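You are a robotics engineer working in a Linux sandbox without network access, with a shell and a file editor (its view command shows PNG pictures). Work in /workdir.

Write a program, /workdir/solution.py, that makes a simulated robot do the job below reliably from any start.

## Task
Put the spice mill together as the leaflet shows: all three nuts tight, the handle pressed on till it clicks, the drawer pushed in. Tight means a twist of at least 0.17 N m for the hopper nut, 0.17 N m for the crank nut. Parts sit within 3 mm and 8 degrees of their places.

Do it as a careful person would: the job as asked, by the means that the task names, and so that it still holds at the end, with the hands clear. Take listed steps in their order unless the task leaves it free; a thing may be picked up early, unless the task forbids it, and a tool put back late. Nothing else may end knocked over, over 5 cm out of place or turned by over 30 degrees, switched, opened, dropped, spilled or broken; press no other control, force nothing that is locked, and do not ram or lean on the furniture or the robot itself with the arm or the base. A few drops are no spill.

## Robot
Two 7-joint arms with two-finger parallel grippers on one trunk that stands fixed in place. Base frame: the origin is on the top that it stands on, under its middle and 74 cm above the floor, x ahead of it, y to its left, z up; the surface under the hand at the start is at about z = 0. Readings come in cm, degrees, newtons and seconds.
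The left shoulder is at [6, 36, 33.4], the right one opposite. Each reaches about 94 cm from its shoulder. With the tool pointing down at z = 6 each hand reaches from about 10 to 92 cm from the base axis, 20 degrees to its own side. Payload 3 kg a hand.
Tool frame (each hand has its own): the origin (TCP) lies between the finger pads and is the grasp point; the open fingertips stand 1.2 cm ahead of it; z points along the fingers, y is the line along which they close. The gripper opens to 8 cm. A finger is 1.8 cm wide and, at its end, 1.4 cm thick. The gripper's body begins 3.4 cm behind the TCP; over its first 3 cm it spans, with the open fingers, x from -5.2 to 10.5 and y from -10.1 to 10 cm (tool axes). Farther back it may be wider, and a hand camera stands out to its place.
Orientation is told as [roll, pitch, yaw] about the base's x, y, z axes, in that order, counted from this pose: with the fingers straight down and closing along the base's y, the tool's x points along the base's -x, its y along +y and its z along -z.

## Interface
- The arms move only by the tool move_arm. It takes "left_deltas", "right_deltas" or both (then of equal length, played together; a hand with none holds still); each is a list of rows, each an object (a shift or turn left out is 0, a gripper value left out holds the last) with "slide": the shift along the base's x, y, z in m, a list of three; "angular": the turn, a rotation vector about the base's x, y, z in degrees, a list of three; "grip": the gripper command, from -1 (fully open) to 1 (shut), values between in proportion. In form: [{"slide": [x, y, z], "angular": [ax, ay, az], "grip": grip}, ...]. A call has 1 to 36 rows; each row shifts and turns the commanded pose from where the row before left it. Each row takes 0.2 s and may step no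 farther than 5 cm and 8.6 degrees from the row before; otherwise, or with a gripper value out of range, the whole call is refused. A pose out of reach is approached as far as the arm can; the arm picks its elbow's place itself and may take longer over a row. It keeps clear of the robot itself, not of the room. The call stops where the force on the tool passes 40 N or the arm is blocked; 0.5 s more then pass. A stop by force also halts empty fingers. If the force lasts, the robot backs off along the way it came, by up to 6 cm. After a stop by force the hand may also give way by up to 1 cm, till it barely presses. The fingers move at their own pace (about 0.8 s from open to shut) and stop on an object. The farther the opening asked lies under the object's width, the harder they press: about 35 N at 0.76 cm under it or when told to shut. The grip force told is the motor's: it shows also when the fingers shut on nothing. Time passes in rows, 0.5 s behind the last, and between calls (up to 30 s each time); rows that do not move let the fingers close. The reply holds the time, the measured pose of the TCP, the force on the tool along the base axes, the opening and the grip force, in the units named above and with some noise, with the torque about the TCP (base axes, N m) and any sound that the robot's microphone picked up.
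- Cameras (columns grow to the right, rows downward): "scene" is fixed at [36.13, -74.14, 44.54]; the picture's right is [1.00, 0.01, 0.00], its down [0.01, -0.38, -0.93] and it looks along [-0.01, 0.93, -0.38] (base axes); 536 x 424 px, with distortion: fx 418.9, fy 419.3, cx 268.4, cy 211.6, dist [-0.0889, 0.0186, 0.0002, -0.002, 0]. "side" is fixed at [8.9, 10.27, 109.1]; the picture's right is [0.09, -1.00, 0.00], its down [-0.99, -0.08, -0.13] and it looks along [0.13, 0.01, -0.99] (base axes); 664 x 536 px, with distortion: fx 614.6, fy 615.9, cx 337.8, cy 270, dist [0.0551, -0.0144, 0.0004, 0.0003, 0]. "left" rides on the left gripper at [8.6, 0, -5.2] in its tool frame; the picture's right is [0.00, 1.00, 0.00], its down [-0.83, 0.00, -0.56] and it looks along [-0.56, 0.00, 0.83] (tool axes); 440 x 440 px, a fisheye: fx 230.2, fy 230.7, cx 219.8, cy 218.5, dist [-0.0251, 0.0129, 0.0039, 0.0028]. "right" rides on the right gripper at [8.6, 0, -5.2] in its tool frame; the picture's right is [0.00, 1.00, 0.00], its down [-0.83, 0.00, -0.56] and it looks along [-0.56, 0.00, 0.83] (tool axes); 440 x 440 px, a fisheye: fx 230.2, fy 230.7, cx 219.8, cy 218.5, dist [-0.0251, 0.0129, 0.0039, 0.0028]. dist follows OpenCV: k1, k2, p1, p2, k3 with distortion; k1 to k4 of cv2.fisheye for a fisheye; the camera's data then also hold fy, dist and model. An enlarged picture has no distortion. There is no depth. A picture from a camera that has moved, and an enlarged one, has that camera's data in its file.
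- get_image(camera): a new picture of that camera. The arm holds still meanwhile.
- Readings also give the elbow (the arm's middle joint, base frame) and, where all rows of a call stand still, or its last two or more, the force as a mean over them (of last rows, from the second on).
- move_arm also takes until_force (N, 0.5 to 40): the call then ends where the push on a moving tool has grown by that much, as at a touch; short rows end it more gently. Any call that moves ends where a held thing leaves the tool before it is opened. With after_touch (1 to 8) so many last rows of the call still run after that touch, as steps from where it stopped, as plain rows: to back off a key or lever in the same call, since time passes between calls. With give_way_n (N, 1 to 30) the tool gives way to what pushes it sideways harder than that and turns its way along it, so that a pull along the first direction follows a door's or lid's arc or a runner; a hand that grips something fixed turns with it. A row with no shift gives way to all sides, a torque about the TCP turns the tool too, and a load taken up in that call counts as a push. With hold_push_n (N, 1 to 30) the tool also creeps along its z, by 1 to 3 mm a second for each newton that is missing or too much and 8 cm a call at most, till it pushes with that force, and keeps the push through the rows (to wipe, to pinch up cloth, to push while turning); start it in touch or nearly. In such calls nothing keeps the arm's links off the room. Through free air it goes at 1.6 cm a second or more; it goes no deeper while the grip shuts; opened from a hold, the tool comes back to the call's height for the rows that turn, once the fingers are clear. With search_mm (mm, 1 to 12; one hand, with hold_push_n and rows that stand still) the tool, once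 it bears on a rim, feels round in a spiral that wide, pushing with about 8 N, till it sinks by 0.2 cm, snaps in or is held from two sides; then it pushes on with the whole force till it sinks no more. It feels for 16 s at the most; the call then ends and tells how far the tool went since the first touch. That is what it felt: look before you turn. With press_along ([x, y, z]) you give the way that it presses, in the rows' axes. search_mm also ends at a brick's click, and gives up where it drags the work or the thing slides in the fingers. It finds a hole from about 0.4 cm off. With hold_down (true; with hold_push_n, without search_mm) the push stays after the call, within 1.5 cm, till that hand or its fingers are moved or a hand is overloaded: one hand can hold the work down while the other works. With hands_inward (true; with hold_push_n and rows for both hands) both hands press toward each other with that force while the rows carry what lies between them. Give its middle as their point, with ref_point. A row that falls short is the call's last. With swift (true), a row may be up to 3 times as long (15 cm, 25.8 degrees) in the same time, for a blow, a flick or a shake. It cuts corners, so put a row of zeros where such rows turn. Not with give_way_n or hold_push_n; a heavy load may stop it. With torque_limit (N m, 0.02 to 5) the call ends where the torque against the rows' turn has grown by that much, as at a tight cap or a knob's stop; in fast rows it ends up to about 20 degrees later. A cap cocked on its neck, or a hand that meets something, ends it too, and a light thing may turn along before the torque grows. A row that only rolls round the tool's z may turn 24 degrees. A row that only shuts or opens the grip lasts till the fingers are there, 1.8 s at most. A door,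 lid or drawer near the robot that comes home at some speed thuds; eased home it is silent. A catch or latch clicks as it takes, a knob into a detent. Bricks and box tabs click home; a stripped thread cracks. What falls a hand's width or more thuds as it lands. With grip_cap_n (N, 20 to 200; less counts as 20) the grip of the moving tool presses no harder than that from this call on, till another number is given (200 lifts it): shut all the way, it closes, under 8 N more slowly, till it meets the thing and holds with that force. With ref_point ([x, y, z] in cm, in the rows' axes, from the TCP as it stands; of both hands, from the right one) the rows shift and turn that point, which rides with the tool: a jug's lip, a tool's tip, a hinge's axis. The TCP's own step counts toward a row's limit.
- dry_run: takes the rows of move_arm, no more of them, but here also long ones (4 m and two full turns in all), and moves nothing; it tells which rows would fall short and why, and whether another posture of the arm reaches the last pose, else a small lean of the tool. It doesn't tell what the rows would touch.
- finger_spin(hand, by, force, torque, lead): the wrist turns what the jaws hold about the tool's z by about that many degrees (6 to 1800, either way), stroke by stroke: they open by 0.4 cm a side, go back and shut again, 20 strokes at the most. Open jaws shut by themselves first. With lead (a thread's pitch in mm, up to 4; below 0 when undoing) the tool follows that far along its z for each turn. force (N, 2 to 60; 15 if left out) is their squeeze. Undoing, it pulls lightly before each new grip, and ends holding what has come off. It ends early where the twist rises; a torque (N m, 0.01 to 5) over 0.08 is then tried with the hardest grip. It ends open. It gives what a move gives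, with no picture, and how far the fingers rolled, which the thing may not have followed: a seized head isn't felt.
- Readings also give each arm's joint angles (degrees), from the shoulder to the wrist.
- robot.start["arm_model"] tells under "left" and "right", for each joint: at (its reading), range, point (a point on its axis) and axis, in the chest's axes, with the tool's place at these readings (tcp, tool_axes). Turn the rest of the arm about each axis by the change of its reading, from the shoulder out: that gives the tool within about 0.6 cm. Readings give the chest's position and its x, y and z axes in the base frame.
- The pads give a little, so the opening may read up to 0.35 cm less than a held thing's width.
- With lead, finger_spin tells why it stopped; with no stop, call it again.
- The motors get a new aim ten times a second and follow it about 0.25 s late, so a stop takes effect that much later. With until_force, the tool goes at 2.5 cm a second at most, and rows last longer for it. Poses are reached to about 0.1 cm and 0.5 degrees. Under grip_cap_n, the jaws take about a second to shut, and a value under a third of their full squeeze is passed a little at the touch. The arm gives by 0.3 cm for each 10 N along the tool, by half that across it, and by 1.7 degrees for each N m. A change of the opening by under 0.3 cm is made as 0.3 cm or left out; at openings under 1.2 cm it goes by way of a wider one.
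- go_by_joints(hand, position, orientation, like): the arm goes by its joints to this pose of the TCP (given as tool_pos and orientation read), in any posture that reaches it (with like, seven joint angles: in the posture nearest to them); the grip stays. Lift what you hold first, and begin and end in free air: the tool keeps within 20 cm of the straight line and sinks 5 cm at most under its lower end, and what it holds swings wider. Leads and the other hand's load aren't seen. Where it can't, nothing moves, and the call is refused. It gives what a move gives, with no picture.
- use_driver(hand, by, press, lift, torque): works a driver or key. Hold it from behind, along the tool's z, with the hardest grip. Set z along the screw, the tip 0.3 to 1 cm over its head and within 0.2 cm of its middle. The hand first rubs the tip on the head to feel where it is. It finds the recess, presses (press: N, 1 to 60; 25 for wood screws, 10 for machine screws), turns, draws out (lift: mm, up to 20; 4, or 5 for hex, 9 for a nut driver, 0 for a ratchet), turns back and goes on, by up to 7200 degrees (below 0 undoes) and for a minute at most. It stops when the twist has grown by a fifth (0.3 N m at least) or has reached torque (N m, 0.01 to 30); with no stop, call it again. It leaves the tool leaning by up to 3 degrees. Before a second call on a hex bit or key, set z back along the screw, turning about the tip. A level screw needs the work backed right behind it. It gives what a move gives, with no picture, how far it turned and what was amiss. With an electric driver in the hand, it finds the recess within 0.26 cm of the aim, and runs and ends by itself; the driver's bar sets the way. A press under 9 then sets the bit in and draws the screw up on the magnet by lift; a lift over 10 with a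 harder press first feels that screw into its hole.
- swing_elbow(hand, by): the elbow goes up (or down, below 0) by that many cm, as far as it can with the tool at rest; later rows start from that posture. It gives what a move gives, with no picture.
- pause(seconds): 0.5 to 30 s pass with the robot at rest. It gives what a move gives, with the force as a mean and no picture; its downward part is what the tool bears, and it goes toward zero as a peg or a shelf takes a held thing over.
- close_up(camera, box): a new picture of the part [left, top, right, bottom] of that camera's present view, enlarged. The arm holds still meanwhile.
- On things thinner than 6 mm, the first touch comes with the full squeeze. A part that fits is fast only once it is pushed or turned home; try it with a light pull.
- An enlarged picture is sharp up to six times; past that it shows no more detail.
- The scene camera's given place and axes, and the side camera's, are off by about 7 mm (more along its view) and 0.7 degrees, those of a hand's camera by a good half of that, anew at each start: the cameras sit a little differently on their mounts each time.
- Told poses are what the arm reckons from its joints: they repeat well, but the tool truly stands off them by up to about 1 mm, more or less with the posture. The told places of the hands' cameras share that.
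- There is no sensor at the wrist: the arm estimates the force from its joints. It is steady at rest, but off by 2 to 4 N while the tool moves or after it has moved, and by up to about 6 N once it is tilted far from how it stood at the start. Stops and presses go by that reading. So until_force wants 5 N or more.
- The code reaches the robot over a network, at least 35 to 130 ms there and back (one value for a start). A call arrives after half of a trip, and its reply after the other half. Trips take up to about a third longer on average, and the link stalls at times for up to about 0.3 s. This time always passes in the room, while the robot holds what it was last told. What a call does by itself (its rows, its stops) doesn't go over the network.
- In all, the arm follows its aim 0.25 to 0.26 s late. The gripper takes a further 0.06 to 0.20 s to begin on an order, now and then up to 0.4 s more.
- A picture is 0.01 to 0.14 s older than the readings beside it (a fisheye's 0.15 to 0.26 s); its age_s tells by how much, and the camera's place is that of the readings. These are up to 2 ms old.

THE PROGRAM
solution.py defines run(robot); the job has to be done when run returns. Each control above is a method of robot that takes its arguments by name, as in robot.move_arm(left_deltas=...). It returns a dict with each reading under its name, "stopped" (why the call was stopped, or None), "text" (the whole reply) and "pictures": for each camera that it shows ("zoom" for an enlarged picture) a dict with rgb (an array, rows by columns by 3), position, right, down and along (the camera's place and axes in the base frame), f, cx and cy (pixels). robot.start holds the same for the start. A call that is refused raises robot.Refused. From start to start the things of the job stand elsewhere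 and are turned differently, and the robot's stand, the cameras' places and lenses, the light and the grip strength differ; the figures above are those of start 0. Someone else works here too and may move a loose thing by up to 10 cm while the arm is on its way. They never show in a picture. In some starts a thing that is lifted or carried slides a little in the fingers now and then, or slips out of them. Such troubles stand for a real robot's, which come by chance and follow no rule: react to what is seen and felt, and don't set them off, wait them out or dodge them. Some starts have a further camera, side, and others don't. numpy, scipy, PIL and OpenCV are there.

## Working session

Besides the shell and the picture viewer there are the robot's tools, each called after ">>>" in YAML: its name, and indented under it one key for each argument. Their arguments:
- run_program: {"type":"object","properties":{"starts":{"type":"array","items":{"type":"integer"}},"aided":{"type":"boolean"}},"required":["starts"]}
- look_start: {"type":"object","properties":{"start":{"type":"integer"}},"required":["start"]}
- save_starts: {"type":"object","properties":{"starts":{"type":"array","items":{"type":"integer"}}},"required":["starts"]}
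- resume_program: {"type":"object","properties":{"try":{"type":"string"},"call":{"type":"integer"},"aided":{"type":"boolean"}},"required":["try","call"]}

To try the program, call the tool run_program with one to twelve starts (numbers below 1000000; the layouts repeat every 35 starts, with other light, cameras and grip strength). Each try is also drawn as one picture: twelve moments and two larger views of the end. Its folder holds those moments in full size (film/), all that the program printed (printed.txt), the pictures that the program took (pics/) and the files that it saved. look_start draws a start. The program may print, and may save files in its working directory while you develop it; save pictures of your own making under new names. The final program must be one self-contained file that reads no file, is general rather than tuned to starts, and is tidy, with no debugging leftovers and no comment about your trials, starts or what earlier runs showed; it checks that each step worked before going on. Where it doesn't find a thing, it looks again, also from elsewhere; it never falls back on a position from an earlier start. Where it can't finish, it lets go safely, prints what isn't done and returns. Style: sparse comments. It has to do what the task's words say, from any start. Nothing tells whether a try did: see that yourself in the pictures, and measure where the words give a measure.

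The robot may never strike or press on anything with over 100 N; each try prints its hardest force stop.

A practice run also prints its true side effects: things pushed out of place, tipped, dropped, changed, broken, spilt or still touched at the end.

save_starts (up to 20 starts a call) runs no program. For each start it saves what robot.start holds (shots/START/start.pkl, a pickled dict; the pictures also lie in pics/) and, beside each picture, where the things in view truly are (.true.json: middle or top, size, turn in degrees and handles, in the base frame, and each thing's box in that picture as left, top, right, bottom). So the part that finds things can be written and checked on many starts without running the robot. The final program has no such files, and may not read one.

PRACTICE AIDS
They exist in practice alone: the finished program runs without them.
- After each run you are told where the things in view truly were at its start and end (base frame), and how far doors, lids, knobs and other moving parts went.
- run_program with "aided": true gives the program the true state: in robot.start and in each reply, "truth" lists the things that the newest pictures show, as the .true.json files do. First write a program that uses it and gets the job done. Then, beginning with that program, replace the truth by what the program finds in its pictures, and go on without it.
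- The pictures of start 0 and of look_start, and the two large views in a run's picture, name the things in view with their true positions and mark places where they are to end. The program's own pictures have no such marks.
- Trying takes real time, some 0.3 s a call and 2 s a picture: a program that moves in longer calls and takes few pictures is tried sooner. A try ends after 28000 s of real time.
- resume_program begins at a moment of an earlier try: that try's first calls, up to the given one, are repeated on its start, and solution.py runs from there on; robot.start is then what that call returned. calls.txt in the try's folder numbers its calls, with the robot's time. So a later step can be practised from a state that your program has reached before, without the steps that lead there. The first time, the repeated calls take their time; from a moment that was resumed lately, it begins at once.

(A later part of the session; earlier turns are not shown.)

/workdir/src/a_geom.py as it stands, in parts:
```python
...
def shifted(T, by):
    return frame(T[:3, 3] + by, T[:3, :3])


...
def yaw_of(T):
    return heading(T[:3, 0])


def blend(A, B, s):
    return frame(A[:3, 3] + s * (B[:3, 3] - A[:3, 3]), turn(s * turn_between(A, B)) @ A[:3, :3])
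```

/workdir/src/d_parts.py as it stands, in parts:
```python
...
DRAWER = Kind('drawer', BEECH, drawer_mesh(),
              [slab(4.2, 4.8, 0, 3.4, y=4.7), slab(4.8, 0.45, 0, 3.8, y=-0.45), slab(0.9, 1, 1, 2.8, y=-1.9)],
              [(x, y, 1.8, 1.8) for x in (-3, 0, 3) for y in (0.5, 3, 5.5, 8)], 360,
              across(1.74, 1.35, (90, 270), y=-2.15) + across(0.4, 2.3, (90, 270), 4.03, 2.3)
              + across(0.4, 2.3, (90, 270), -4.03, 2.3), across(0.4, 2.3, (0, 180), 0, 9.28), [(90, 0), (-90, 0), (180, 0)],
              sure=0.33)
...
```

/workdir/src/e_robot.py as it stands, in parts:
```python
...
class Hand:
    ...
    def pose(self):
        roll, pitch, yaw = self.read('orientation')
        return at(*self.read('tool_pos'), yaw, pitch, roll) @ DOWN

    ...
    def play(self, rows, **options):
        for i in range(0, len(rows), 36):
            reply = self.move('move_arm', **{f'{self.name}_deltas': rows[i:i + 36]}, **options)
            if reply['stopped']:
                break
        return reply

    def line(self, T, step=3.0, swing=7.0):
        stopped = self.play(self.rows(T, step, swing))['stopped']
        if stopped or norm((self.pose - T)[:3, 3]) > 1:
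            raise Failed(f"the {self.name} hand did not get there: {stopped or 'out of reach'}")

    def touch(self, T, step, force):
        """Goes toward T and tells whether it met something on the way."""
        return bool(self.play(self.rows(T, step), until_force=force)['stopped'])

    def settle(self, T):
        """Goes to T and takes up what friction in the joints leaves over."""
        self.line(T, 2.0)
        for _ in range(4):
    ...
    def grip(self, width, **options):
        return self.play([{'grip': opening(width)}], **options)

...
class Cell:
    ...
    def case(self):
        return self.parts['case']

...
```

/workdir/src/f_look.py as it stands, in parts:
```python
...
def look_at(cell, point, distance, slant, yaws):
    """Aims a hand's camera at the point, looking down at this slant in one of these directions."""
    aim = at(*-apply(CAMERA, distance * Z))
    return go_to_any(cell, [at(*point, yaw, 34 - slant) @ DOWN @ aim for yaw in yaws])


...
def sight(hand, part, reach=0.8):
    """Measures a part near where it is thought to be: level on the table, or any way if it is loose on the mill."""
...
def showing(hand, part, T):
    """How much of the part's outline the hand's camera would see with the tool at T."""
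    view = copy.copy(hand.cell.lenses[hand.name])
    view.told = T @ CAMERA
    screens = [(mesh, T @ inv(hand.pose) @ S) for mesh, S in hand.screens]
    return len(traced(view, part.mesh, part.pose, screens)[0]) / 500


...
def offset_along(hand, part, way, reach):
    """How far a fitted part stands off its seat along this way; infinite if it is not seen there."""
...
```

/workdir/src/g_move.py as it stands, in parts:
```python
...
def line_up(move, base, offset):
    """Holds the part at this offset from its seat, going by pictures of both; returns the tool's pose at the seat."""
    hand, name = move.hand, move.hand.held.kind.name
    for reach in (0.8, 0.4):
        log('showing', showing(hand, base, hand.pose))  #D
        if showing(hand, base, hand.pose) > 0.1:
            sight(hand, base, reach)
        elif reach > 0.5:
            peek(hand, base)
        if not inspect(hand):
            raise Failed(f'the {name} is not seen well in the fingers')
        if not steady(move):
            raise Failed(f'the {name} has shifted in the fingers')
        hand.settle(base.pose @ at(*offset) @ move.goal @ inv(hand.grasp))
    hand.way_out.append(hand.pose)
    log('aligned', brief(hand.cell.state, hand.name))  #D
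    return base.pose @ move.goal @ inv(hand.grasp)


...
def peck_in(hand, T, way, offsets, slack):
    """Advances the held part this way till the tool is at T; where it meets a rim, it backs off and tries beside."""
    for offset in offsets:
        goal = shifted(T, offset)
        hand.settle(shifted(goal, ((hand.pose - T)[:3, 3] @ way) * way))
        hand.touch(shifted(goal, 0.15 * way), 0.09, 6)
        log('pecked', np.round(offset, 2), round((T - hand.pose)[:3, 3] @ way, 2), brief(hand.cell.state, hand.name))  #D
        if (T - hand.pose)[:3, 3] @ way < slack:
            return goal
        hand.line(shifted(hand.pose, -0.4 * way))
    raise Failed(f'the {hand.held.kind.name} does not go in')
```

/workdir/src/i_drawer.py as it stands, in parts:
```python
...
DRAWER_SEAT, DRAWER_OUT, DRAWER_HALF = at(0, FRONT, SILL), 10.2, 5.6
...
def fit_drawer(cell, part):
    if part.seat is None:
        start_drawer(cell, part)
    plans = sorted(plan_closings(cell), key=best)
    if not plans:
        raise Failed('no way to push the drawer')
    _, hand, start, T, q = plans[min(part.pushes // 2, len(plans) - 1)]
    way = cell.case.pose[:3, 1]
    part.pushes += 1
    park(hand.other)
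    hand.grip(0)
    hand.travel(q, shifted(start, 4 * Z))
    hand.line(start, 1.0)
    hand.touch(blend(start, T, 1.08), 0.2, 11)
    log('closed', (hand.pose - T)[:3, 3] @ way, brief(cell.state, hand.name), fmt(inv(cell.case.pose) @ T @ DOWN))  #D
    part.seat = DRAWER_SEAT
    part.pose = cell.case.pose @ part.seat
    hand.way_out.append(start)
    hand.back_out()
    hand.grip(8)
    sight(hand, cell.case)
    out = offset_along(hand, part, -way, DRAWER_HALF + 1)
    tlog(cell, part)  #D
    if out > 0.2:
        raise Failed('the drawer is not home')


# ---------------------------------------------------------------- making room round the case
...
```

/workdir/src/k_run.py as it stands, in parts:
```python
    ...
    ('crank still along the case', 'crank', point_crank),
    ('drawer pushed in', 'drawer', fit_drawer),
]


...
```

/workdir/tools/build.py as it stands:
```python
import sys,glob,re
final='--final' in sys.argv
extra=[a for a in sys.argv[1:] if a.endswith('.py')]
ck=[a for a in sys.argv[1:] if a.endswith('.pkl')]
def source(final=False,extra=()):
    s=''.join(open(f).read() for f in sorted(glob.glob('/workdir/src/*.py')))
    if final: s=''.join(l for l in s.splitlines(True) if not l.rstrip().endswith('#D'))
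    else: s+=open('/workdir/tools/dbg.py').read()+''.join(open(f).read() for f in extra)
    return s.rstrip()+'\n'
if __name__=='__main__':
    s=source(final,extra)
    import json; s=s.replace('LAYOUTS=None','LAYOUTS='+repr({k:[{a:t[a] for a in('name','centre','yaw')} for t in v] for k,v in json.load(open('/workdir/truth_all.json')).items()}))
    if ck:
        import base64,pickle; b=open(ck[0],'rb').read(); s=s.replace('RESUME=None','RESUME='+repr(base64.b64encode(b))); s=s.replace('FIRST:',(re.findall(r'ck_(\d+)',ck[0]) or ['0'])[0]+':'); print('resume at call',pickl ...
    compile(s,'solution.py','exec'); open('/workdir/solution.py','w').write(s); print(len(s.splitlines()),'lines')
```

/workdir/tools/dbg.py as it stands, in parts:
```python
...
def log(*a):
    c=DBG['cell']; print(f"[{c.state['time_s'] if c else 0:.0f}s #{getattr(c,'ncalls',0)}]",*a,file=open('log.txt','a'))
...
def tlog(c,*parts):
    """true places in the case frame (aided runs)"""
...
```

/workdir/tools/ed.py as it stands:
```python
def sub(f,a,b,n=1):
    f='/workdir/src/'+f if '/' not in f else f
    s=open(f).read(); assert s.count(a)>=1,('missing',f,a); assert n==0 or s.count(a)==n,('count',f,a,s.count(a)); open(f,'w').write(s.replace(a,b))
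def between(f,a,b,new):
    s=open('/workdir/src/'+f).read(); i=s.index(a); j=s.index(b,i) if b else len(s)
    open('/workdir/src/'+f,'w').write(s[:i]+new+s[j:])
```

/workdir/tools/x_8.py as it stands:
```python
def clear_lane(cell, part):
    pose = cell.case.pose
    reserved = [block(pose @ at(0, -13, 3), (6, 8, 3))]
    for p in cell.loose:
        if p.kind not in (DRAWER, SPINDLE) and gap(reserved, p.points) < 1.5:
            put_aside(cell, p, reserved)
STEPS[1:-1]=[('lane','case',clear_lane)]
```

```bash
cd /workdir/tools; python3 - <<'E'
from ed import *
sub('e_robot.py','''        """Goes toward T and tells whether it met something on the way."""
        return bool(self.play(self.rows(T, step), until_force=force)['stopped'])
''','''        """Goes toward T and tells whether it met something on the way."""
        # Friction in the joints reads as a light push while the arm sets off.
        rows, run_up = self.rows(T, step), round(0.3 / step) * (force < 10)
        stretches = (rows[:run_up], 12), (rows[run_up:], force)
        return any(self.play(stretch, until_force=limit)['stopped'] for stretch, limit in stretches if stretch)
''')
sub('g_move.py','''    for reach in (0.8, 0.4):
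        log('showing', showing(hand, base, hand.pose))  #D
        if showing(hand, base, hand.pose) > 0.1:
            sight(hand, base, reach)
        elif reach > 0.5:
''','''    for reach in (0.8, 0.4):
        log('showing', showing(hand, base, hand.pose))  #D
        if showing(hand, base, hand.pose) > 0.1 and hand.held.kind is not DRAWER:
            sight(hand, base, reach)
        elif reach > 0.5:
''')
sub('g_move.py','''    for offset in offsets:
        goal = shifted(T, offset)
        hand.settle(shifted(goal, ((hand.pose - T)[:3, 3] @ way) * way))
''','''    before = (hand.pose - T)[:3, 3] @ way * way
    for offset in offsets:
        goal = shifted(T, offset)
        hand.settle(shifted(goal, before))
''')
sub('g_move.py','''        hand.line(shifted(hand.pose, -0.4 * way))
''','''        hand.line(shifted(goal, before))
''')
sub('i_drawer.py','''    hand.touch(blend(start, T, 1.08), 0.2, 11)
''','''    met = hand.touch(T, 0.2, 11) or hand.touch(shifted(T, 1.5 * way), 0.15, 10)
''')
sub('i_drawer.py','''    hand.grip(8)
    sight(hand, cell.case)
    out = offset_along(hand, part, -way, DRAWER_HALF + 1)
    tlog(cell, part)  #D
    if out > 0.2:
''','''    hand.grip(8)
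    yaws = yaw_of(cell.case.pose) + np.array([30, 150, 60, 120, 0, 180, 90, -20, 200])
    hand = look_at(cell, part.pose[:3, 3] + 2 * Z, 22, 62, yaws)
    sight(hand, cell.case)
    out = offset_along(hand, part, -way, DRAWER_HALF + 1)
    tlog(cell, part)  #D
    if out > 0.2 or not met:
''')
sub('k_run.py','''    ('drawer pushed in', 'drawer', fit_drawer),
''','''    ('drawer pushed in', 'drawer', fit_drawer),
    ('crank left along the case', 'crank', point_crank),
''')
E
cd /workdir; cat src/j_find.py; cat tools/x_5.py
```

```text
# ---------------------------------------------------------------- finding things

WORKTOP, SURE = slab(39, 76, -1, 1, x=33), 0.5
LOOKOUTS = [(42, 18), (42, 46), (30, 2), (52, 34), (26, 56)]


def blurred(image, sigma):
    return cv2.GaussianBlur(image.astype(np.float32), (0, 0), sigma)


def grown(mask, by):
    return cv2.dilate(mask.astype(np.uint8), np.ones((2 * by + 1,) * 2, np.uint8)) > 0


def likeness(colour, tint):
    """Which of these colours suit the tint; glare may pale it."""
    cast, hue, full = colour[..., :2], unit(np.array(tint[:2])), norm(np.array(tint[:2]))
    depth = np.clip(cast @ hue, min(0.5 * full, 0.2), 1.6 * full)
    off = norm(cast - depth[..., None] * hue)
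    return (off < (0.06 + 0.15 * depth if full else 0.13)) & (colour[..., 2] < tint.bright)


class Outlook:
    """A hand's wide picture of the table, with the pixels that no known thing covers and their colours."""

    def __init__(self, hand, view, known):
        self.hand, self.view, self.eye = hand, view, view.pose[:3, 3]
        self.free = self.uncovered(known)
        light = np.log(blurred(view.rgb, 0.7) + 8)
        shade, cast = light.mean(2), -np.diff(light, axis=2)
        self.detail = np.abs(shade - blurred(shade, 2))
        grey = self.free & (norm(cast) < 0.3) & (blurred(self.detail, 2) < 0.025)
        values = np.dstack([cast, shade])
        usual = np.median(values[grey], 0) if grey.any() else np.zeros(3)
        bare = (grey & (norm(cast - usual[:2]) < 0.17))[..., None]
        self.colour = values - (blurred(values * bare, 12) + 0.02 * usual) / (blurred(bare, 12)[..., None] + 0.02)

    def ground(self, uv, z=0.0):
        rays = self.view.rays(uv)
        return self.eye + rays * (z - self.eye[2]) / np.minimum(rays[..., 2:], -0.1)

    def uncovered(self, known):
        hand, cell = self.hand, self.hand.cell
        uv = np.stack(np.meshgrid(*(np.arange(2, n, 5.0) for n in self.view.size)), -1)
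        ground = self.ground(uv)
        free = self.view.inside(uv) & (norm(ground - self.eye) < 1.9 * self.eye[2]) & (block_distance(WORKTOP, ground) < 0)
        points = ground[free]
        rays = np.linspace(points, self.eye, 40)
        hidden = np.min([block_distance(blk, rays) for blk in cell.stand], (0, 1)) < 0.3
        for blk in (blk for part in known for blk in part.blocks):
            hidden |= block_distance(blk, rays[:int((blk[0][2, 3] + blk[1][2]) * 40 / self.eye[2]) + 9]).min(0) < 0.1
        centres, radii = hand.other.arm.spheres(hand.other.q, hand.other.riders())
        hidden |= (norm(np.cross(unit(points - self.eye)[:, None], centres[0] - self.eye)) < radii).any(1)
        for mesh, T in hand.screens:
            hidden |= mesh.hides(apply(inv(T), self.eye), apply(inv(T), points))
        free[free] = ~hidden
        return ~grown(~free.repeat(5, 0).repeat(5, 1), 2)

    def shape(self, mesh, pose):
        mask = np.zeros(self.free.shape, np.uint8)
        for corners in self.view.project(apply(pose, mesh.triangles)).round().astype(np.int32):
            cv2.fillConvexPoly(mask, corners, 1)
        return mask > 0

    def spots(self, kind):
        """Places on the table with a blob of this kind's colour and about its size."""
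        like = likeness(self.colour, kind.tint) & self.free
        like = like * np.minimum(self.detail / 0.04, 1) ** 2 if kind.tint is STEEL else like
        sigma = 0.4 * kind.radius * self.view.focal[0] / self.eye[2]
        xx, xy, yy = (cv2.Sobel(blurred(like, sigma), cv2.CV_32F, 2 - k, k) * sigma ** 2 / 4 for k in range(3))
        strength = -(xx + yy) / 2 - 0.8 * np.hypot((xx - yy) / 2, xy)
        peak = (strength > 0.012) & (strength == cv2.dilate(strength, np.ones((int(3 * sigma) | 1,) * 2, np.uint8)))
        uv = np.argwhere(peak & self.free)[np.argsort(-strength[peak & self.free])[:10], ::-1]
        return self.ground(uv, min(kind.middle[2], 0.55 * kind.radius))

    def suits(self, kind, pose):
        """Whether a part at this pose is mostly in view, has its kind's colour and stands on the grey table."""
        shape = self.shape(kind.mesh, pose)
        around = grown(shape, 10) & ~grown(shape, 3) & self.free
        if not around.any() or self.view.inside(self.view.project(apply(pose, kind.mesh.points))).mean() < 0.85:
            DBG['shares'] = 0, 0, 0  #D
            return False
        like, grey = likeness(self.colour[shape], kind.tint), likeness(self.colour[around], STEEL)
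        DBG['shares'] = self.free[shape].mean(), like.mean(), grey.mean()  #D
        return self.free[shape].mean() > 0.55 and like.mean() > kind.tint.share and grey.mean() > 0.75


def match(view, part, spot, reach, screens):
    """The pose near this spot in which the part best suits the picture, as (score, pose)."""
    kind, rests = part.kind, part.rests
    step, found, results = max(reach / 9, 0.15), [], [(0.0, None)]
    for rest in rests:
        period = 360 if abs(rest[2, 2]) < 0.9 else kind.period or 1
        yaws = np.linspace(0, period, int(np.radians(period) * kind.radius / step / 2.5) + 1, endpoint=False)
        for sector in np.array_split(yaws, max(period // 90, 1)):
            poses = [at(*spot[:2], 0, yaw) @ rest for yaw in sector]
            found += [(score, T, rest) for score, T in search(view, part.mesh, poses, grid(reach, step), step, screens)]
    for _, T, rest in sorted(found, key=best)[-4:]:
        score, T = refine([view], part.mesh, T, (0.4, 0.4, 0, 0, 0, 8), 1.5 * step, screens, pivot=kind.middle)
        results.append((score - 0.06 * (rest is not rests[0]), T))
    return max(results, key=best)


def locate(outlook, part):
    """Tries the likeliest places for the part in enlarged pictures; returns its pose, or None."""
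    hand, kind = outlook.hand, part.kind
    spots = [*outlook.spots(kind), *([] if part.pose is None else [part.middle])]
    guesses = [match(outlook.view, part, spot, 0.5 * kind.radius + 0.6, hand.screens) for spot in spots]
    guesses = [guess for guess in guesses if guess[0] > 0.35 and outlook.suits(kind, guess[1])]
    for first, pose in sorted(guesses, key=best, reverse=True)[:3]:
        view = hand.zoom(apply(pose, part.mesh.points), 1.5)
        score, pose = match(view, part, apply(pose, kind.middle), 1.3, hand.screens)
        dbg_found(outlook, part, view, first, score, pose)  #D
        if score > SURE - 0.1 * (kind is CASE) and outlook.suits(kind, pose):
            return pose


def locate_leaflet(outlook, part):
    view, screens = outlook.view, outlook.hand.screens
    poses = [at(x, y, 0, yaw) for x in (44, 52, 60) for y in range(-48, 49, 8) for yaw in range(-105, -74, 3)]
    poses = [T for T in poses if view.inside(view.project(apply(T, part.kind.mesh.points))).mean() > 0.7]
    found = search(view, part.kind.mesh, poses, grid(5.8, 0.5), 0.5, screens, 4) if poses else []
    fits = [refine([view], part.kind.mesh, T, (1, 1, 0.3, 0.5, 0.5, 3), 1.0, screens) for _, T in found]
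    score, pose = max(fits, key=best, default=(0, None))
    dbg_found(outlook, part, view, score, score, pose)  #D
    return at(*pose[:2, 3], 0, yaw_of(pose)) if score > SURE + 0.08 else None


def locate_spindle(outlook, part):
    """The spindle stands in its holder, or else it lies on the table."""
    hand, holder = outlook.hand, outlook.hand.cell.parts['holder']
    if holder.pose is not None and norm((holder.middle - outlook.eye)[:2]) < 0.8 * outlook.eye[2]:
        standing = Part(SPINDLE, holder.pose @ IN_HOLDER)
        if outlook.view.inside(outlook.view.project(standing.points)).all():
            view, screens = hand.zoom(standing.points), hand.screens + [(HOLDER.mesh, holder.pose)]
            score, pose = refine([view], SPINDLE.mesh, standing.pose, (0.2, 0.2, 0, 0, 0, 10), 0.3, screens)
            dbg_found(outlook, part, view, score, score, pose)  #D
            if score > 0.4:
                return pose
    return locate(outlook, part) if part.tumbled else None


def scan(hand, wanted):
    """Looks for the wanted parts from where the hand stands, and takes those it finds off the list.

    A part that was taken for a piece of a bigger one goes back on the list.
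    """
    cell, view = hand.cell, hand.picture()
    dbg('wide', view, tool=hand.pose, w=hand.width, hand=hand.name, qs=[g.q for g in cell.hands])  #D
    for part in [part for part in cell.parts.values() if part in wanted]:
        known = [other for other in cell.known if (other if other.seat is None else cell.case) not in wanted]
        lesser = [other for other in known if cell.unseen and other.kind.radius < part.kind.radius and other.kind is not HOLDER]
        outlook = Outlook(hand, view, [other for other in known if other not in lesser])
        pose = {LEAFLET: locate_leaflet, SPINDLE: locate_spindle}.get(part.kind, locate)(outlook, part)
        if pose is not None:
            if part.kind is CASE and part.pose is not None and pose[:3, 0] @ part.pose[:3, 0] < 0:
                pose = pose @ at(yaw=180)
            cell.place(part, pose)
            wanted.remove(part)
            wanted += [other for other in lesser if gap(part.blocks, other.middle[None]) < 0.8]


def find(cell, wanted, lookouts):
    """Goes from one lookout (point, distance, slant) to the next till the wanted parts are found."""
    wanted = list(wanted)
    for point, distance, slant in lookouts:
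        if wanted:
            with contextlib.suppress(Failed):
                scan(look_at(cell, point, distance, slant, (0, 30, -30, 60, -60)), wanted)
    if wanted:
        raise Failed('not found: ' + ', '.join(part.kind.name for part in wanted))


def all_lookouts(near):
    points = [np.array((x, side * y, 0)) for side in ((1, -1) if near[1] > 0 else (-1, 1)) for x, y in LOOKOUTS]
    return [(point, 44, 20) for point in points] + [(point + (-5, 7, 0), 36, 28) for point in points[::-1]]


def face_front(cell):
    """Tells the case's front from its back by the dark opening for the drawer."""
    case = cell.case
    x, z = np.meshgrid(np.arange(-8, 8.1, 0.25), np.arange(1.8, 4, 0.25))
    face = np.stack([x, 0 * x + FRONT, z], -1)
    for pose in sorted((case.pose, case.pose @ at(yaw=180)), key=lambda T: -T[0, 1]):
        with contextlib.suppress(Failed):
            hand = look_at(cell, apply(pose, (0, FRONT, 3)), 36, 32, yaw_of(pose) + np.array([90, 70, 110, 50, 130]))
            sight(hand, case)
            view = hand.zoom(apply(pose, face).reshape(-1, 3))
            red = np.log(sample(view.rgb[..., 0].astype(np.float32), view.project(apply(pose, face))) + 8)
            contrast = np.median(red[np.abs(x) < 3.5]) - np.median(red[np.abs(x) > 5])
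            log('front', round(contrast, 2))  #D
            dbg('front', view)  #D
            return cell.place(case, case.pose @ at(yaw=180 * ((contrast < -0.4) != (pose[:3, 0] @ case.pose[:3, 0] > 0))))
    raise Failed("the case's front is not seen")


def survey(cell):
    """Finds all things, keeping above what is not yet seen."""
    kinds = (LEAFLET, CASE, HOPPER, DRAWER, HOLDER, SPINDLE, NUT, NUT, COLLAR, CAP, RING, HANDLE, CRANK)
    for kind in kinds:
        cell.parts[kind.name + ' 2' * (kind.name in cell.parts)] = Part(kind)
    leaflet, case, *others = cell.parts.values()
    cell.unseen = [slab(100, 100, 0, 12), slab(30, 100, 0, 27, x=76)]
    for hand in cell.hands:
        hand.grip(8)
    find(cell, [leaflet], [((62, y, 8), distance, 52) for distance in (50, 42) for y in (10, -14, 30, -32)])
    cell.unseen.pop()
    find(cell, [case], all_lookouts(Y))
    for hand in cell.hands:
        calibrate(hand)
    face_front(cell)
    find(cell, others, all_lookouts(-Y))
    cell.unseen.pop()
    dbg_survey(cell)  #D


def find_again(cell):
    """Looks anew for the case and for the part that was last handled, unless a hand or the mill has it."""
    part = cell.suspect or cell.case
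    part.tumbled = part.kind is not CASE
    for thing in dict.fromkeys([cell.case, cell.parts['holder'] if part.kind is SPINDLE else part, part]):
        if thing.seat is not None or thing not in cell.known:
            continue
        if thing.pose[2, 3] > 5 and gap(cell.case.blocks, thing.points) < 9:
            with contextlib.suppress(Failed):
                sight(look_at(cell, thing.middle, 22, 30, range(0, 360, 30)), thing)
                continue
        point = thing.middle * (1, 1, 0)
        nearby = [(point + offset, 36, 20) for offset in (6 * X, 12 * Y, -12 * Y, -6 * X)]
        with contextlib.suppress(Failed):
            find(cell, [thing], nearby + all_lookouts(point))
def run(robot):
    cell=make_cell(robot); steps=STEPS[FIRST:]
    try: assemble(cell,steps)
    except Failed as why: print(f'stopping: {why}')
    clear_away(cell)
    print('not done:',[t for t,_,_ in steps])
```

```bash
cd /workdir/tools; python3 - <<'E'
from ed import *
sub('i_drawer.py',"2 * Z, 22, 62, yaws)","2 * Z, 26, 28, yaws)")
E
cd /workdir; sed -i "s/STEPS\[1:-1\]=\[('lane','case',clear_lane)\]/STEPS[1:]=[('lane','case',clear_lane),STEPS[-2]]/" tools/x_8.py; cat tools/all.sh; python3 tools/build.py; time tools/all.sh -x 5 7 25 1
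```

```text
#!/bin/bash
# usage: all.sh flags starts...
f=$1; shift; a=(); b=(); i=0; for s in "$@"; do if (( i++ % 2 )); then b+=($s); else a+=($s); fi; done
cd /workdir/tools; export OMP_NUM_THREADS=1
python3 fake.py $f "${a[@]}" > /tmp/f0.txt 2>&1 & python3 fake.py $f "${b[@]}" > /tmp/f1.txt 2>&1; wait; sort -n /tmp/f0.txt /tmp/f1.txt | tr -d "'" | cut -c1-330
2557 lines
1 FAIL drawer pushed in: the drawer is not home ["room([[23,8],[31,-0]],[drawer])", shift:drawer, room([[23,8],[31,-0]],[]), shift:crank, shift:handle]  57s 3897deg
5 FAIL drawer pushed in: the drawer is not home [shift:handle]  28s 2930deg
7 FAIL drawer pushed in: the drawer is not home [shift:burr ring, shift:handle, shift:drawer]  51s 3234deg
25 FAIL drawer pushed in: the drawer is not home ["room([[39,10],[27,10]],[cranknut,hoppernut])", shift:crank nut, "room([[39,10],[27,10]],[hoppernut])", shift:hopper nut, room([[39,10],[27,10]],[]), slow:case:41]  60s 2877deg
real	1m48.607s
user	3m10.774s
sys	0m3.111s
```

```bash
cd /workdir; cat tools/fake.py | cut -c1-260
```

```text
"""kinematic dry run of the whole job with perfect perception"""
from lib import *
import lib,time,traceback
G=lib.__dict__
class Fake(Stub):
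    def move_arm(s,**k):
        h=next(h for h in s.c.hands if h.name+'_deltas' in k); T=h.pose; q=h.q; st=s.c.state
        for r in k[h.name+'_deltas']:
            if 'grip' in r:
                w=(1-r['grip'])*4; st[h.name+'_width']=max(w,s.hold) if w<.01 else w
            if 'slide' in r or 'angular' in r:
                T=frame(T[:3,3]+100*np.array(r.get('slide',(0,0,0))),turn(r.get('angular',(0,0,0)))@T[:3,:3])
                o=h.arm.postures(T)
                if not len(o): s.notes.append('noIK'); continue
                q=o[norm(o-q).argmin()]
        setq(h,q); st['stopped']=None; st['text']='heard: snap' if 'hold_push_n' in k else ''; return st
    def go_by_joints(s,hand,like,**k):
        h=next(h for h in s.c.hands if h.name==hand); s.deg+=np.abs(h.q-like).max(); setq(h,np.array(like)); s.c.state['stopped']=None; s.c.state['text']=''; return s.c.state
def dry(s,verbose=False,steps=None):
    r=Fake(s); r.hold=0; r.deg=0; r.notes=[]; c=Cell(r); r.c=c; c.state=dict(c.state); c.parts=true_parts(TRUTH[str(s%35)])
    for h in c.hands: setq(h,h.home)
    DBG['save']=False; out=[]
    def lg(*a):
        if verbose and a[0] in('fit plan','shift','stop','push','closed','STEP'): print('  ',*a)
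        if a[0]=='shift': out.append('shift:'+a[1])
        if a[0]=='squeeze': out.append('squeeze')
        if a[0]=='push': out.append('push:'+a[1])
        if a[0]=='aside': out.append('aside:'+a[1])
        if a[0]=='room': out.append(f'room{a[1:]}'.replace('.0','').replace(' ',''))
        if a[0]=='fit plan' and a[3]>4: out.append(f'{a[1]}~{a[3]}')
    take0=G.setdefault('take0',G['take'])
    def take(p,m):
        r.hold=m.width
        try: take0(p,m)
        finally: r.hold=0
    def mc(h):
        k=c.parts['crank']; k.seat=at(z=CRANK_FOOT,yaw=0 if DBG.get('tight') else yaw_of(k.seat)); c.place(c.case,c.case.pose); return 0
    def rd(h,*a): DBG['tight']=c.parts['crank nut'].seat is not None; return True
    DBG['tight']=False
    G.update(log=lg,find_again=lambda c:0,take=take,sight=lambda *a:1,inspect=lambda h:1,offset_along=lambda *a:0,watch=lambda c:0,measure_square=lambda h:0,measure_crank=mc,run_down=rd,brief=lambda *a:'',dbg_call=lambda *a:0)
    t0=time.time()
    try:
        if 'prepare' in G: G['prepare'](c)
        for title,name,step in STEPS[:steps]:
            t=time.time(); lg('STEP',title); step(c,c.parts[name])
            if time.time()-t>25: out.append(f'slow:{name}:{time.time()-t:.0f}')
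        clear_away(c); res='ok'
    except Failed as e:
        res=f'FAIL {title}: {e}'
        if verbose: traceback.print_exc(limit=-4)
    print(s,res,out,set(r.notes) or '',f'{time.time()-t0:.0f}s {r.deg:.0f}deg',flush=True)
    return c
if __name__=='__main__':
    v='-v' in sys.argv
    for s in [int(a) for a in sys.argv[1:] if a.isdigit()]: dry(s,v,1 if '-1' in sys.argv else None)
```

```bash
cd /workdir; sed -i "s/setq(h,q); st\['stopped'\]=None;/setq(h,q); st['stopped']='touch' if k.get('until_force')==11 else None;/" tools/fake.py; time tools/all.sh -x 5 0 4 9; python3 tools/build.py
```

```text
0 ok [shift:burr ring, shift:collar]  42s 3394deg
4 ok [shift:hopper nut, shift:crank, shift:handle, shift:drawer]  67s 3598deg
5 ok [shift:handle]  29s 3119deg
9 ok [shift:hopper nut, shift:handle]  47s 3377deg
2557 lines
real	1m37.175s
user	2m59.560s
sys	0m3.150s
```

>>> run_program:
  starts: [5,7,25,27,33,1,12,15]
  aided: true

```text
start 5: the program ran to its end; ended at 1251 s after 975 calls; force stops 0; side effects: none; picture: runs/051_start5/film.png
truly, at the start (base frame, cm): spice mill case middle [40.2, 5.2, 5.3], turned -42.0 degrees; burr spindle middle [38.2, 25.5, 6.2], turned -76.0 degrees; burr ring middle [21.6, 18.4, 1.2], turned -147.0 degrees; mill hopper middle [52.0, 43.5, 2.3], turned -173.0 degrees; spindle collar middle [24.1, 25.2, 0.6], turned 20.0 degrees; mill crank middle [27.2, -34.7, 1.2], turned 12.0 degrees; mill drawer middle [31.5, -18.0, 1.9], turned 174.0 degrees; hopper nut middle [43.0, -16.9, 0.7], turned -107.0 degrees; hopper nut middle [20.0, -27.5, 0.7], turned -16.0 degrees; crank nut middle [24.8, -2.4, 1.0], turned -74.0 degrees; crank handle middle [7.6, -13.0, 1.3], turned 54.0 degrees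; mill leaflet middle [64.0, 4.0, 13.3], turned -92.0 degrees; spindle holder middle [38.2, 25.5, 0.9], turned -76.0 degrees
truly, at the end (base frame, cm): spice mill case middle [40.3, 5.2, 5.3], turned -42.0 degrees; burr spindle middle [40.3, 5.2, 10.8], turned 126.0 degrees; burr ring middle [40.3, 5.2, 8.2], turned -162.0 degrees; mill hopper middle [40.3, 5.2, 10.9], turned 138.0 degrees; spindle collar middle [40.3, 5.1, 13.7], turned -66.0 degrees; mill crank middle [43.0, 2.7, 15.5], turned -44.0 degrees; mill drawer middle [38.9, 3.6, 2.9], turned -42.0 degrees; hopper nut middle [34.9, 10.0, 9.7], turned -123.0 degrees; hopper nut middle [45.7, 0.4, 9.7], turned -52.0 degrees; crank nut middle [40.4, 5.1, 16.1], turned -144.0 degrees; crank handle middle [45.6, 0.2, 16.8], turned -113.0 degrees
trying again: the burr ring slipped out of the fingers
the spice mill is together

start 7: the program ran to its end; ended at 1316 s after 991 calls; force stops 0; side effects: none; picture: runs/051_start7/film.png
truly, at the start (base frame, cm): spice mill case middle [35.0, -13.4, 5.3], turned -90.0 degrees; burr spindle middle [32.3, 0.9, 6.2], turned -91.0 degrees; burr ring middle [48.1, -8.7, 1.2], turned -154.0 degrees; mill hopper middle [19.4, 10.6, 2.3], turned 75.0 degrees; spindle collar middle [40.1, 16.3, 0.6], turned 33.0 degrees; mill crank middle [46.9, -51.7, 1.2], turned 171.0 degrees; mill drawer middle [36.8, -36.4, 1.9], turned 35.0 degrees; hopper nut middle [15.8, -14.9, 0.7], turned -50.0 degrees; hopper nut middle [24.2, -6.9, 0.7], turned -60.0 degrees; crank nut middle [28.6, -62.0, 1.0], turned -116.0 degrees; crank handle middle [20.3, -51.2, 1.3], turned -100.0 degrees; mill leaflet middle [63.6, -9.8, 13.3], turned -87.0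 degrees; spindle holder middle [32.3, 0.9, 0.9], turned -91.0 degrees
truly, at the end (base frame, cm): spice mill case middle [35.0, -13.4, 5.3], turned -90.0 degrees; burr spindle middle [35.0, -13.5, 10.8], turned -99.0 degrees; burr ring middle [35.1, -13.4, 8.2], turned 150.0 degrees; mill hopper middle [35.0, -13.4, 10.9], turned 90.0 degrees; spindle collar middle [35.0, -13.5, 13.7], turned -135.0 degrees; mill crank middle [35.0, -17.1, 15.5], turned -90.0 degrees; mill drawer middle [32.9, -13.3, 2.9], turned -90.0 degrees; hopper nut middle [35.0, -20.6, 9.7], turned -90.0 degrees; hopper nut middle [35.0, -6.2, 9.7], turned -156.0 degrees; crank nut middle [35.0, -13.6, 16.1], turned 87.0 degrees; crank handle middle [35.0, -20.8, 16.8], turned -59.0 degrees
the spice mill is together

start 25: the program ran to its end; ended at 1369 s after 1058 calls; force stops 0; side effects: none; picture: runs/051_start25/film.png
truly, at the start (base frame, cm): spice mill case middle [39.3, 10.3, 5.3], turned 103.0 degrees; burr spindle middle [40.9, 27.4, 6.2], turned -54.0 degrees; burr ring middle [37.9, 39.6, 1.2], turned -173.0 degrees; mill hopper middle [21.7, 27.1, 2.3], turned -179.0 degrees; spindle collar middle [49.6, 37.1, 0.6], turned 124.0 degrees; mill crank middle [24.2, -30.4, 1.2], turned -106.0 degrees; mill drawer middle [31.8, -14.3, 1.9], turned -37.0 degrees; hopper nut middle [23.5, -1.7, 0.7], turned -179.0 degrees; hopper nut middle [34.1, -31.4, 0.7], turned -6.0 degrees; crank nut middle [27.3, 10.3, 1.0], turned 100.0 degrees; crank handle middle [13.6, -14.3, 1.3], turned 62.0 degrees; mill leaflet middle [60.5, -5.4, 13.3], turned -86.0 degrees; spindle holder middle [40.9, 27.4, 0.9], turned -54.0 degrees
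truly, at the end (base frame, cm): spice mill case middle [27.5, 10.6, 5.3], turned 103.0 degrees; burr spindle middle [27.5, 10.6, 10.8], turned 93.0 degrees; burr ring middle [27.6, 10.6, 8.2], turned 163.0 degrees; mill hopper middle [27.5, 10.6, 10.9], turned 103.0 degrees; spindle collar middle [27.5, 10.7, 13.7], turned -19.0 degrees; mill crank middle [26.8, 14.2, 15.5], turned 102.0 degrees; mill drawer middle [29.6, 11.0, 2.9], turned 103.0 degrees; hopper nut middle [25.8, 17.6, 9.7], turned 156.0 degrees; hopper nut middle [29.2, 3.6, 9.7], turned -26.0 degrees; crank nut middle [27.5, 10.7, 16.1], turned -57.0 degrees; crank handle middle [26.0, 17.7, 16.8], turned 39.0 degrees
trying again: the fingers missed the crank nut
the spice mill is together

start 27: the program ran to its end; ended at 1316 s after 1024 calls; force stops 0; side effects: none; picture: runs/051_start27/film.png
truly, at the start (base frame, cm): spice mill case middle [34.7, -3.0, 5.3], turned -86.0 degrees; burr spindle middle [42.9, 17.8, 6.2], turned -81.0 degrees; burr ring middle [48.6, -1.6, 1.2], turned 85.0 degrees; mill hopper middle [19.7, 15.7, 2.3], turned 165.0 degrees; spindle collar middle [42.7, 42.8, 0.6], turned 112.0 degrees; mill crank middle [14.1, -23.6, 1.2], turned -172.0 degrees; mill drawer middle [17.4, -8.8, 1.9], turned -54.0 degrees; hopper nut middle [19.3, 6.5, 0.7], turned 8.0 degrees; hopper nut middle [39.5, -24.5, 0.7], turned -163.0 degrees; crank nut middle [51.1, -12.6, 1.0], turned 162.0 degrees; crank handle middle [31.7, -20.6, 1.3], turned 43.0 degrees; mill leaflet middle [63.9, -7.4, 13.3], turned -90.0 degrees; spindle holder middle [42.9, 17.8, 0.9], turned -81.0 degrees
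truly, at the end (base frame, cm): spice mill case middle [34.5, -3.0, 5.3], turned -86.0 degrees; burr spindle middle [34.5, -3.1, 10.8], turned -91.0 degrees; burr ring middle [34.5, -3.0, 8.2], turned 94.0 degrees; mill hopper middle [34.5, -3.0, 10.9], turned 94.0 degrees; spindle collar middle [34.6, -3.1, 13.7], turned -33.0 degrees; mill crank middle [34.9, -6.7, 15.5], turned -85.0 degrees; mill drawer middle [32.3, -3.1, 2.9], turned -86.0 degrees; hopper nut middle [34.0, 4.2, 9.8], turned -97.0 degrees; hopper nut middle [35.0, -10.2, 9.8], turned -166.0 degrees; crank nut middle [34.5, -3.1, 16.1], turned 73.0 degrees; crank handle middle [35.2, -10.3, 16.8], turned 4.0 degrees
trying again: the hopper nut slipped out of the fingers
the spice mill is together

start 33: the program ran to its end; ended at 1228 s after 928 calls; force stops 0; side effects: none; picture: runs/051_start33/film.png
truly, at the start (base frame, cm): spice mill case middle [38.1, -2.7, 5.3], turned -85.0 degrees; burr spindle middle [39.2, 17.8, 6.2], turned -100.0 degrees; burr ring middle [38.2, 30.7, 1.2], turned -134.0 degrees; mill hopper middle [20.1, 15.9, 2.3], turned 105.0 degrees; spindle collar middle [50.2, 20.2, 0.6], turned 70.0 degrees; mill crank middle [41.6, -41.1, 1.2], turned 143.0 degrees; mill drawer middle [32.6, -25.2, 1.9], turned 176.0 degrees; hopper nut middle [23.6, -22.1, 0.7], turned 75.0 degrees; hopper nut middle [24.4, -34.9, 0.7], turned -38.0 degrees; crank nut middle [44.1, -23.5, 1.0], turned 55.0 degrees; crank handle middle [19.3, -15.9, 1.3], turned -107.0 degrees; mill leaflet middle [60.5, -4.3, 13.3], turned -92.0 degrees; spindle holder middle [39.2, 17.8, 0.9], turned -100.0 degrees
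truly, at the end (base frame, cm): spice mill case middle [38.1, -2.7, 5.3], turned -85.0 degrees; burr spindle middle [38.1, -2.8, 10.8], turned -1.0 degrees; burr ring middle [38.2, -2.7, 8.2], turned -145.0 degrees; mill hopper middle [38.1, -2.8, 10.9], turned 96.0 degrees; spindle collar middle [38.1, -2.8, 13.7], turned -154.0 degrees; mill crank middle [38.4, -6.4, 15.5], turned -84.0 degrees; mill drawer middle [36.0, -2.8, 2.9], turned -85.0 degrees; hopper nut middle [38.8, -9.9, 9.8], turned 111.0 degrees; hopper nut middle [37.4, 4.4, 9.8], turned 25.0 degrees; crank nut middle [38.1, -2.9, 16.1], turned 34.0 degrees; crank handle middle [38.8, -10.1, 16.8], turned -76.0 degrees
the spice mill is together

start 1: the program ran to its end; ended at 1345 s after 1057 calls; force stops 1, the hardest at 40 N; side effects: none; picture: runs/051_start1/film.png
truly, at the start (base frame, cm): spice mill case middle [23.2, 7.5, 5.3], turned -50.0 degrees; burr spindle middle [42.9, 13.8, 6.2], turned -77.0 degrees; burr ring middle [49.3, 39.6, 1.2], turned 159.0 degrees; mill hopper middle [23.8, 29.2, 2.3], turned -39.0 degrees; spindle collar middle [27.0, 51.5, 0.6], turned 7.0 degrees; mill crank middle [25.2, -16.4, 1.2], turned -59.0 degrees; mill drawer middle [43.4, -7.2, 1.9], turned -70.0 degrees; hopper nut middle [24.4, -30.1, 0.7], turned 153.0 degrees; hopper nut middle [41.9, 5.6, 0.7], turned 92.0 degrees; crank nut middle [12.6, -8.8, 1.0], turned 35.0 degrees; crank handle middle [15.1, -19.5, 1.3], turned -97.0 degrees; mill leaflet middle [64.1, 8.0, 13.3], turned -91.0 degrees; spindle holder middle [42.9, 13.8, 0.9], turned -77.0 degrees
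truly, at the end (base frame, cm): spice mill case middle [30.7, -0.9, 5.3], turned -50.0 degrees; burr spindle middle [30.7, -0.9, 10.8], turned -58.0 degrees; burr ring middle [30.6, -0.9, 8.2], turned 70.0 degrees; mill hopper middle [30.7, -0.9, 10.9], turned -50.0 degrees; spindle collar middle [30.7, -0.9, 13.7], turned 179.0 degrees; mill crank middle [33.1, -3.7, 15.5], turned -49.0 degrees; mill drawer middle [29.1, -2.4, 2.9], turned -50.0 degrees; hopper nut middle [35.3, -6.4, 9.7], turned 113.0 degrees; hopper nut middle [26.0, 4.6, 9.7], turned 140.0 degrees; crank nut middle [30.8, -1.0, 16.1], turned -74.0 degrees; crank handle middle [35.4, -6.4, 16.8], turned -38.0 degrees
the spice mill is together

start 12: the program ran to its end; ended at 1424 s after 1039 calls; force stops 0; side effects: none; picture: runs/051_start12/film.png
truly, at the start (base frame, cm): spice mill case middle [39.9, -2.1, 5.3], turned 66.0 degrees; burr spindle middle [38.5, 15.5, 6.2], turned -101.0 degrees; burr ring middle [50.6, 21.6, 1.2], turned -175.0 degrees; mill hopper middle [27.4, 24.2, 2.3], turned 96.0 degrees; spindle collar middle [53.5, 38.6, 0.6], turned 177.0 degrees; mill crank middle [22.7, -35.1, 1.2], turned -130.0 degrees; mill drawer middle [37.9, -30.9, 1.9], turned -49.0 degrees; hopper nut middle [24.6, 1.0, 0.7], turned 27.0 degrees; hopper nut middle [28.4, -50.1, 0.7], turned 105.0 degrees; crank nut middle [20.7, -12.9, 1.0], turned 25.0 degrees; crank handle middle [49.9, -16.9, 1.3], turned -8.0 degrees; spindle holder middle [38.5, 15.5, 0.9], turned -101.0 degrees; mill leaflet middle [63.8, -4.5, 13.3], turned -88.0 degrees
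truly, at the end (base frame, cm): spice mill case middle [32.2, -0.3, 5.3], turned 68.0 degrees; burr spindle middle [32.2, -0.3, 10.8], turned 151.0 degrees; burr ring middle [32.2, -0.3, 8.2], turned 68.0 degrees; mill hopper middle [32.2, -0.4, 10.9], turned 68.0 degrees; spindle collar middle [32.2, -0.3, 13.7], turned 91.0 degrees; mill crank middle [33.6, 3.0, 15.5], turned 68.0 degrees; mill drawer middle [34.1, -1.2, 2.9], turned 68.0 degrees; hopper nut middle [34.9, 6.4, 9.7], turned 18.0 degrees; hopper nut middle [29.5, -7.0, 9.8], turned 163.0 degrees; crank nut middle [32.2, -0.3, 16.1], turned 60.0 degrees; crank handle middle [34.9, 6.3, 16.9], turned 36.0 degrees
trying again: the hopper nut slipped out of the fingers
trying again: the hopper nut slipped out of the fingers
trying again: the hopper nut is not where it was
the spice mill is together

start 15: the program ran to its end; ended at 1271 s after 976 calls; force stops 0; side effects: none; picture: runs/051_start15/film.png
truly, at the start (base frame, cm): spice mill case middle [42.3, 4.1, 5.3], turned 93.0 degrees; burr spindle middle [40.2, 28.4, 6.2], turned -70.0 degrees; burr ring middle [34.0, 39.8, 1.2], turned -30.0 degrees; mill hopper middle [10.6, 19.2, 2.3], turned -146.0 degrees; spindle collar middle [47.5, 25.6, 0.6], turned -49.0 degrees; mill crank middle [27.8, 1.7, 1.2], turned 53.0 degrees; mill drawer middle [38.5, -25.8, 1.9], turned 107.0 degrees; hopper nut middle [41.3, -14.3, 0.7], turned -156.0 degrees; hopper nut middle [44.4, -9.8, 0.7], turned 7.0 degrees; crank nut middle [22.5, -29.6, 1.0], turned 7.0 degrees; crank handle middle [30.0, -36.5, 1.3], turned -177.0 degrees; mill leaflet middle [62.3, 8.3, 13.3], turned -89.0 degrees; spindle holder middle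 [40.2, 28.4, 0.9], turned -70.0 degrees
truly, at the end (base frame, cm): spice mill case middle [30.6, 4.4, 5.3], turned 94.0 degrees; burr spindle middle [30.6, 4.4, 10.8], turned -4.0 degrees; burr ring middle [30.6, 4.4, 8.2], turned -86.0 degrees; mill hopper middle [30.6, 4.4, 10.9], turned -87.0 degrees; spindle collar middle [30.6, 4.5, 13.7], turned -91.0 degrees; mill crank middle [30.3, 8.1, 15.5], turned 95.0 degrees; mill drawer middle [32.7, 4.6, 2.9], turned 94.0 degrees; hopper nut middle [30.1, 11.6, 9.7], turned -159.0 degrees; hopper nut middle [31.1, -2.8, 9.7], turned -25.0 degrees; crank nut middle [30.6, 4.5, 16.1], turned -113.0 degrees; crank handle middle [30.0, 11.7, 16.8], turned 30.0 degrees
the spice mill is together
```

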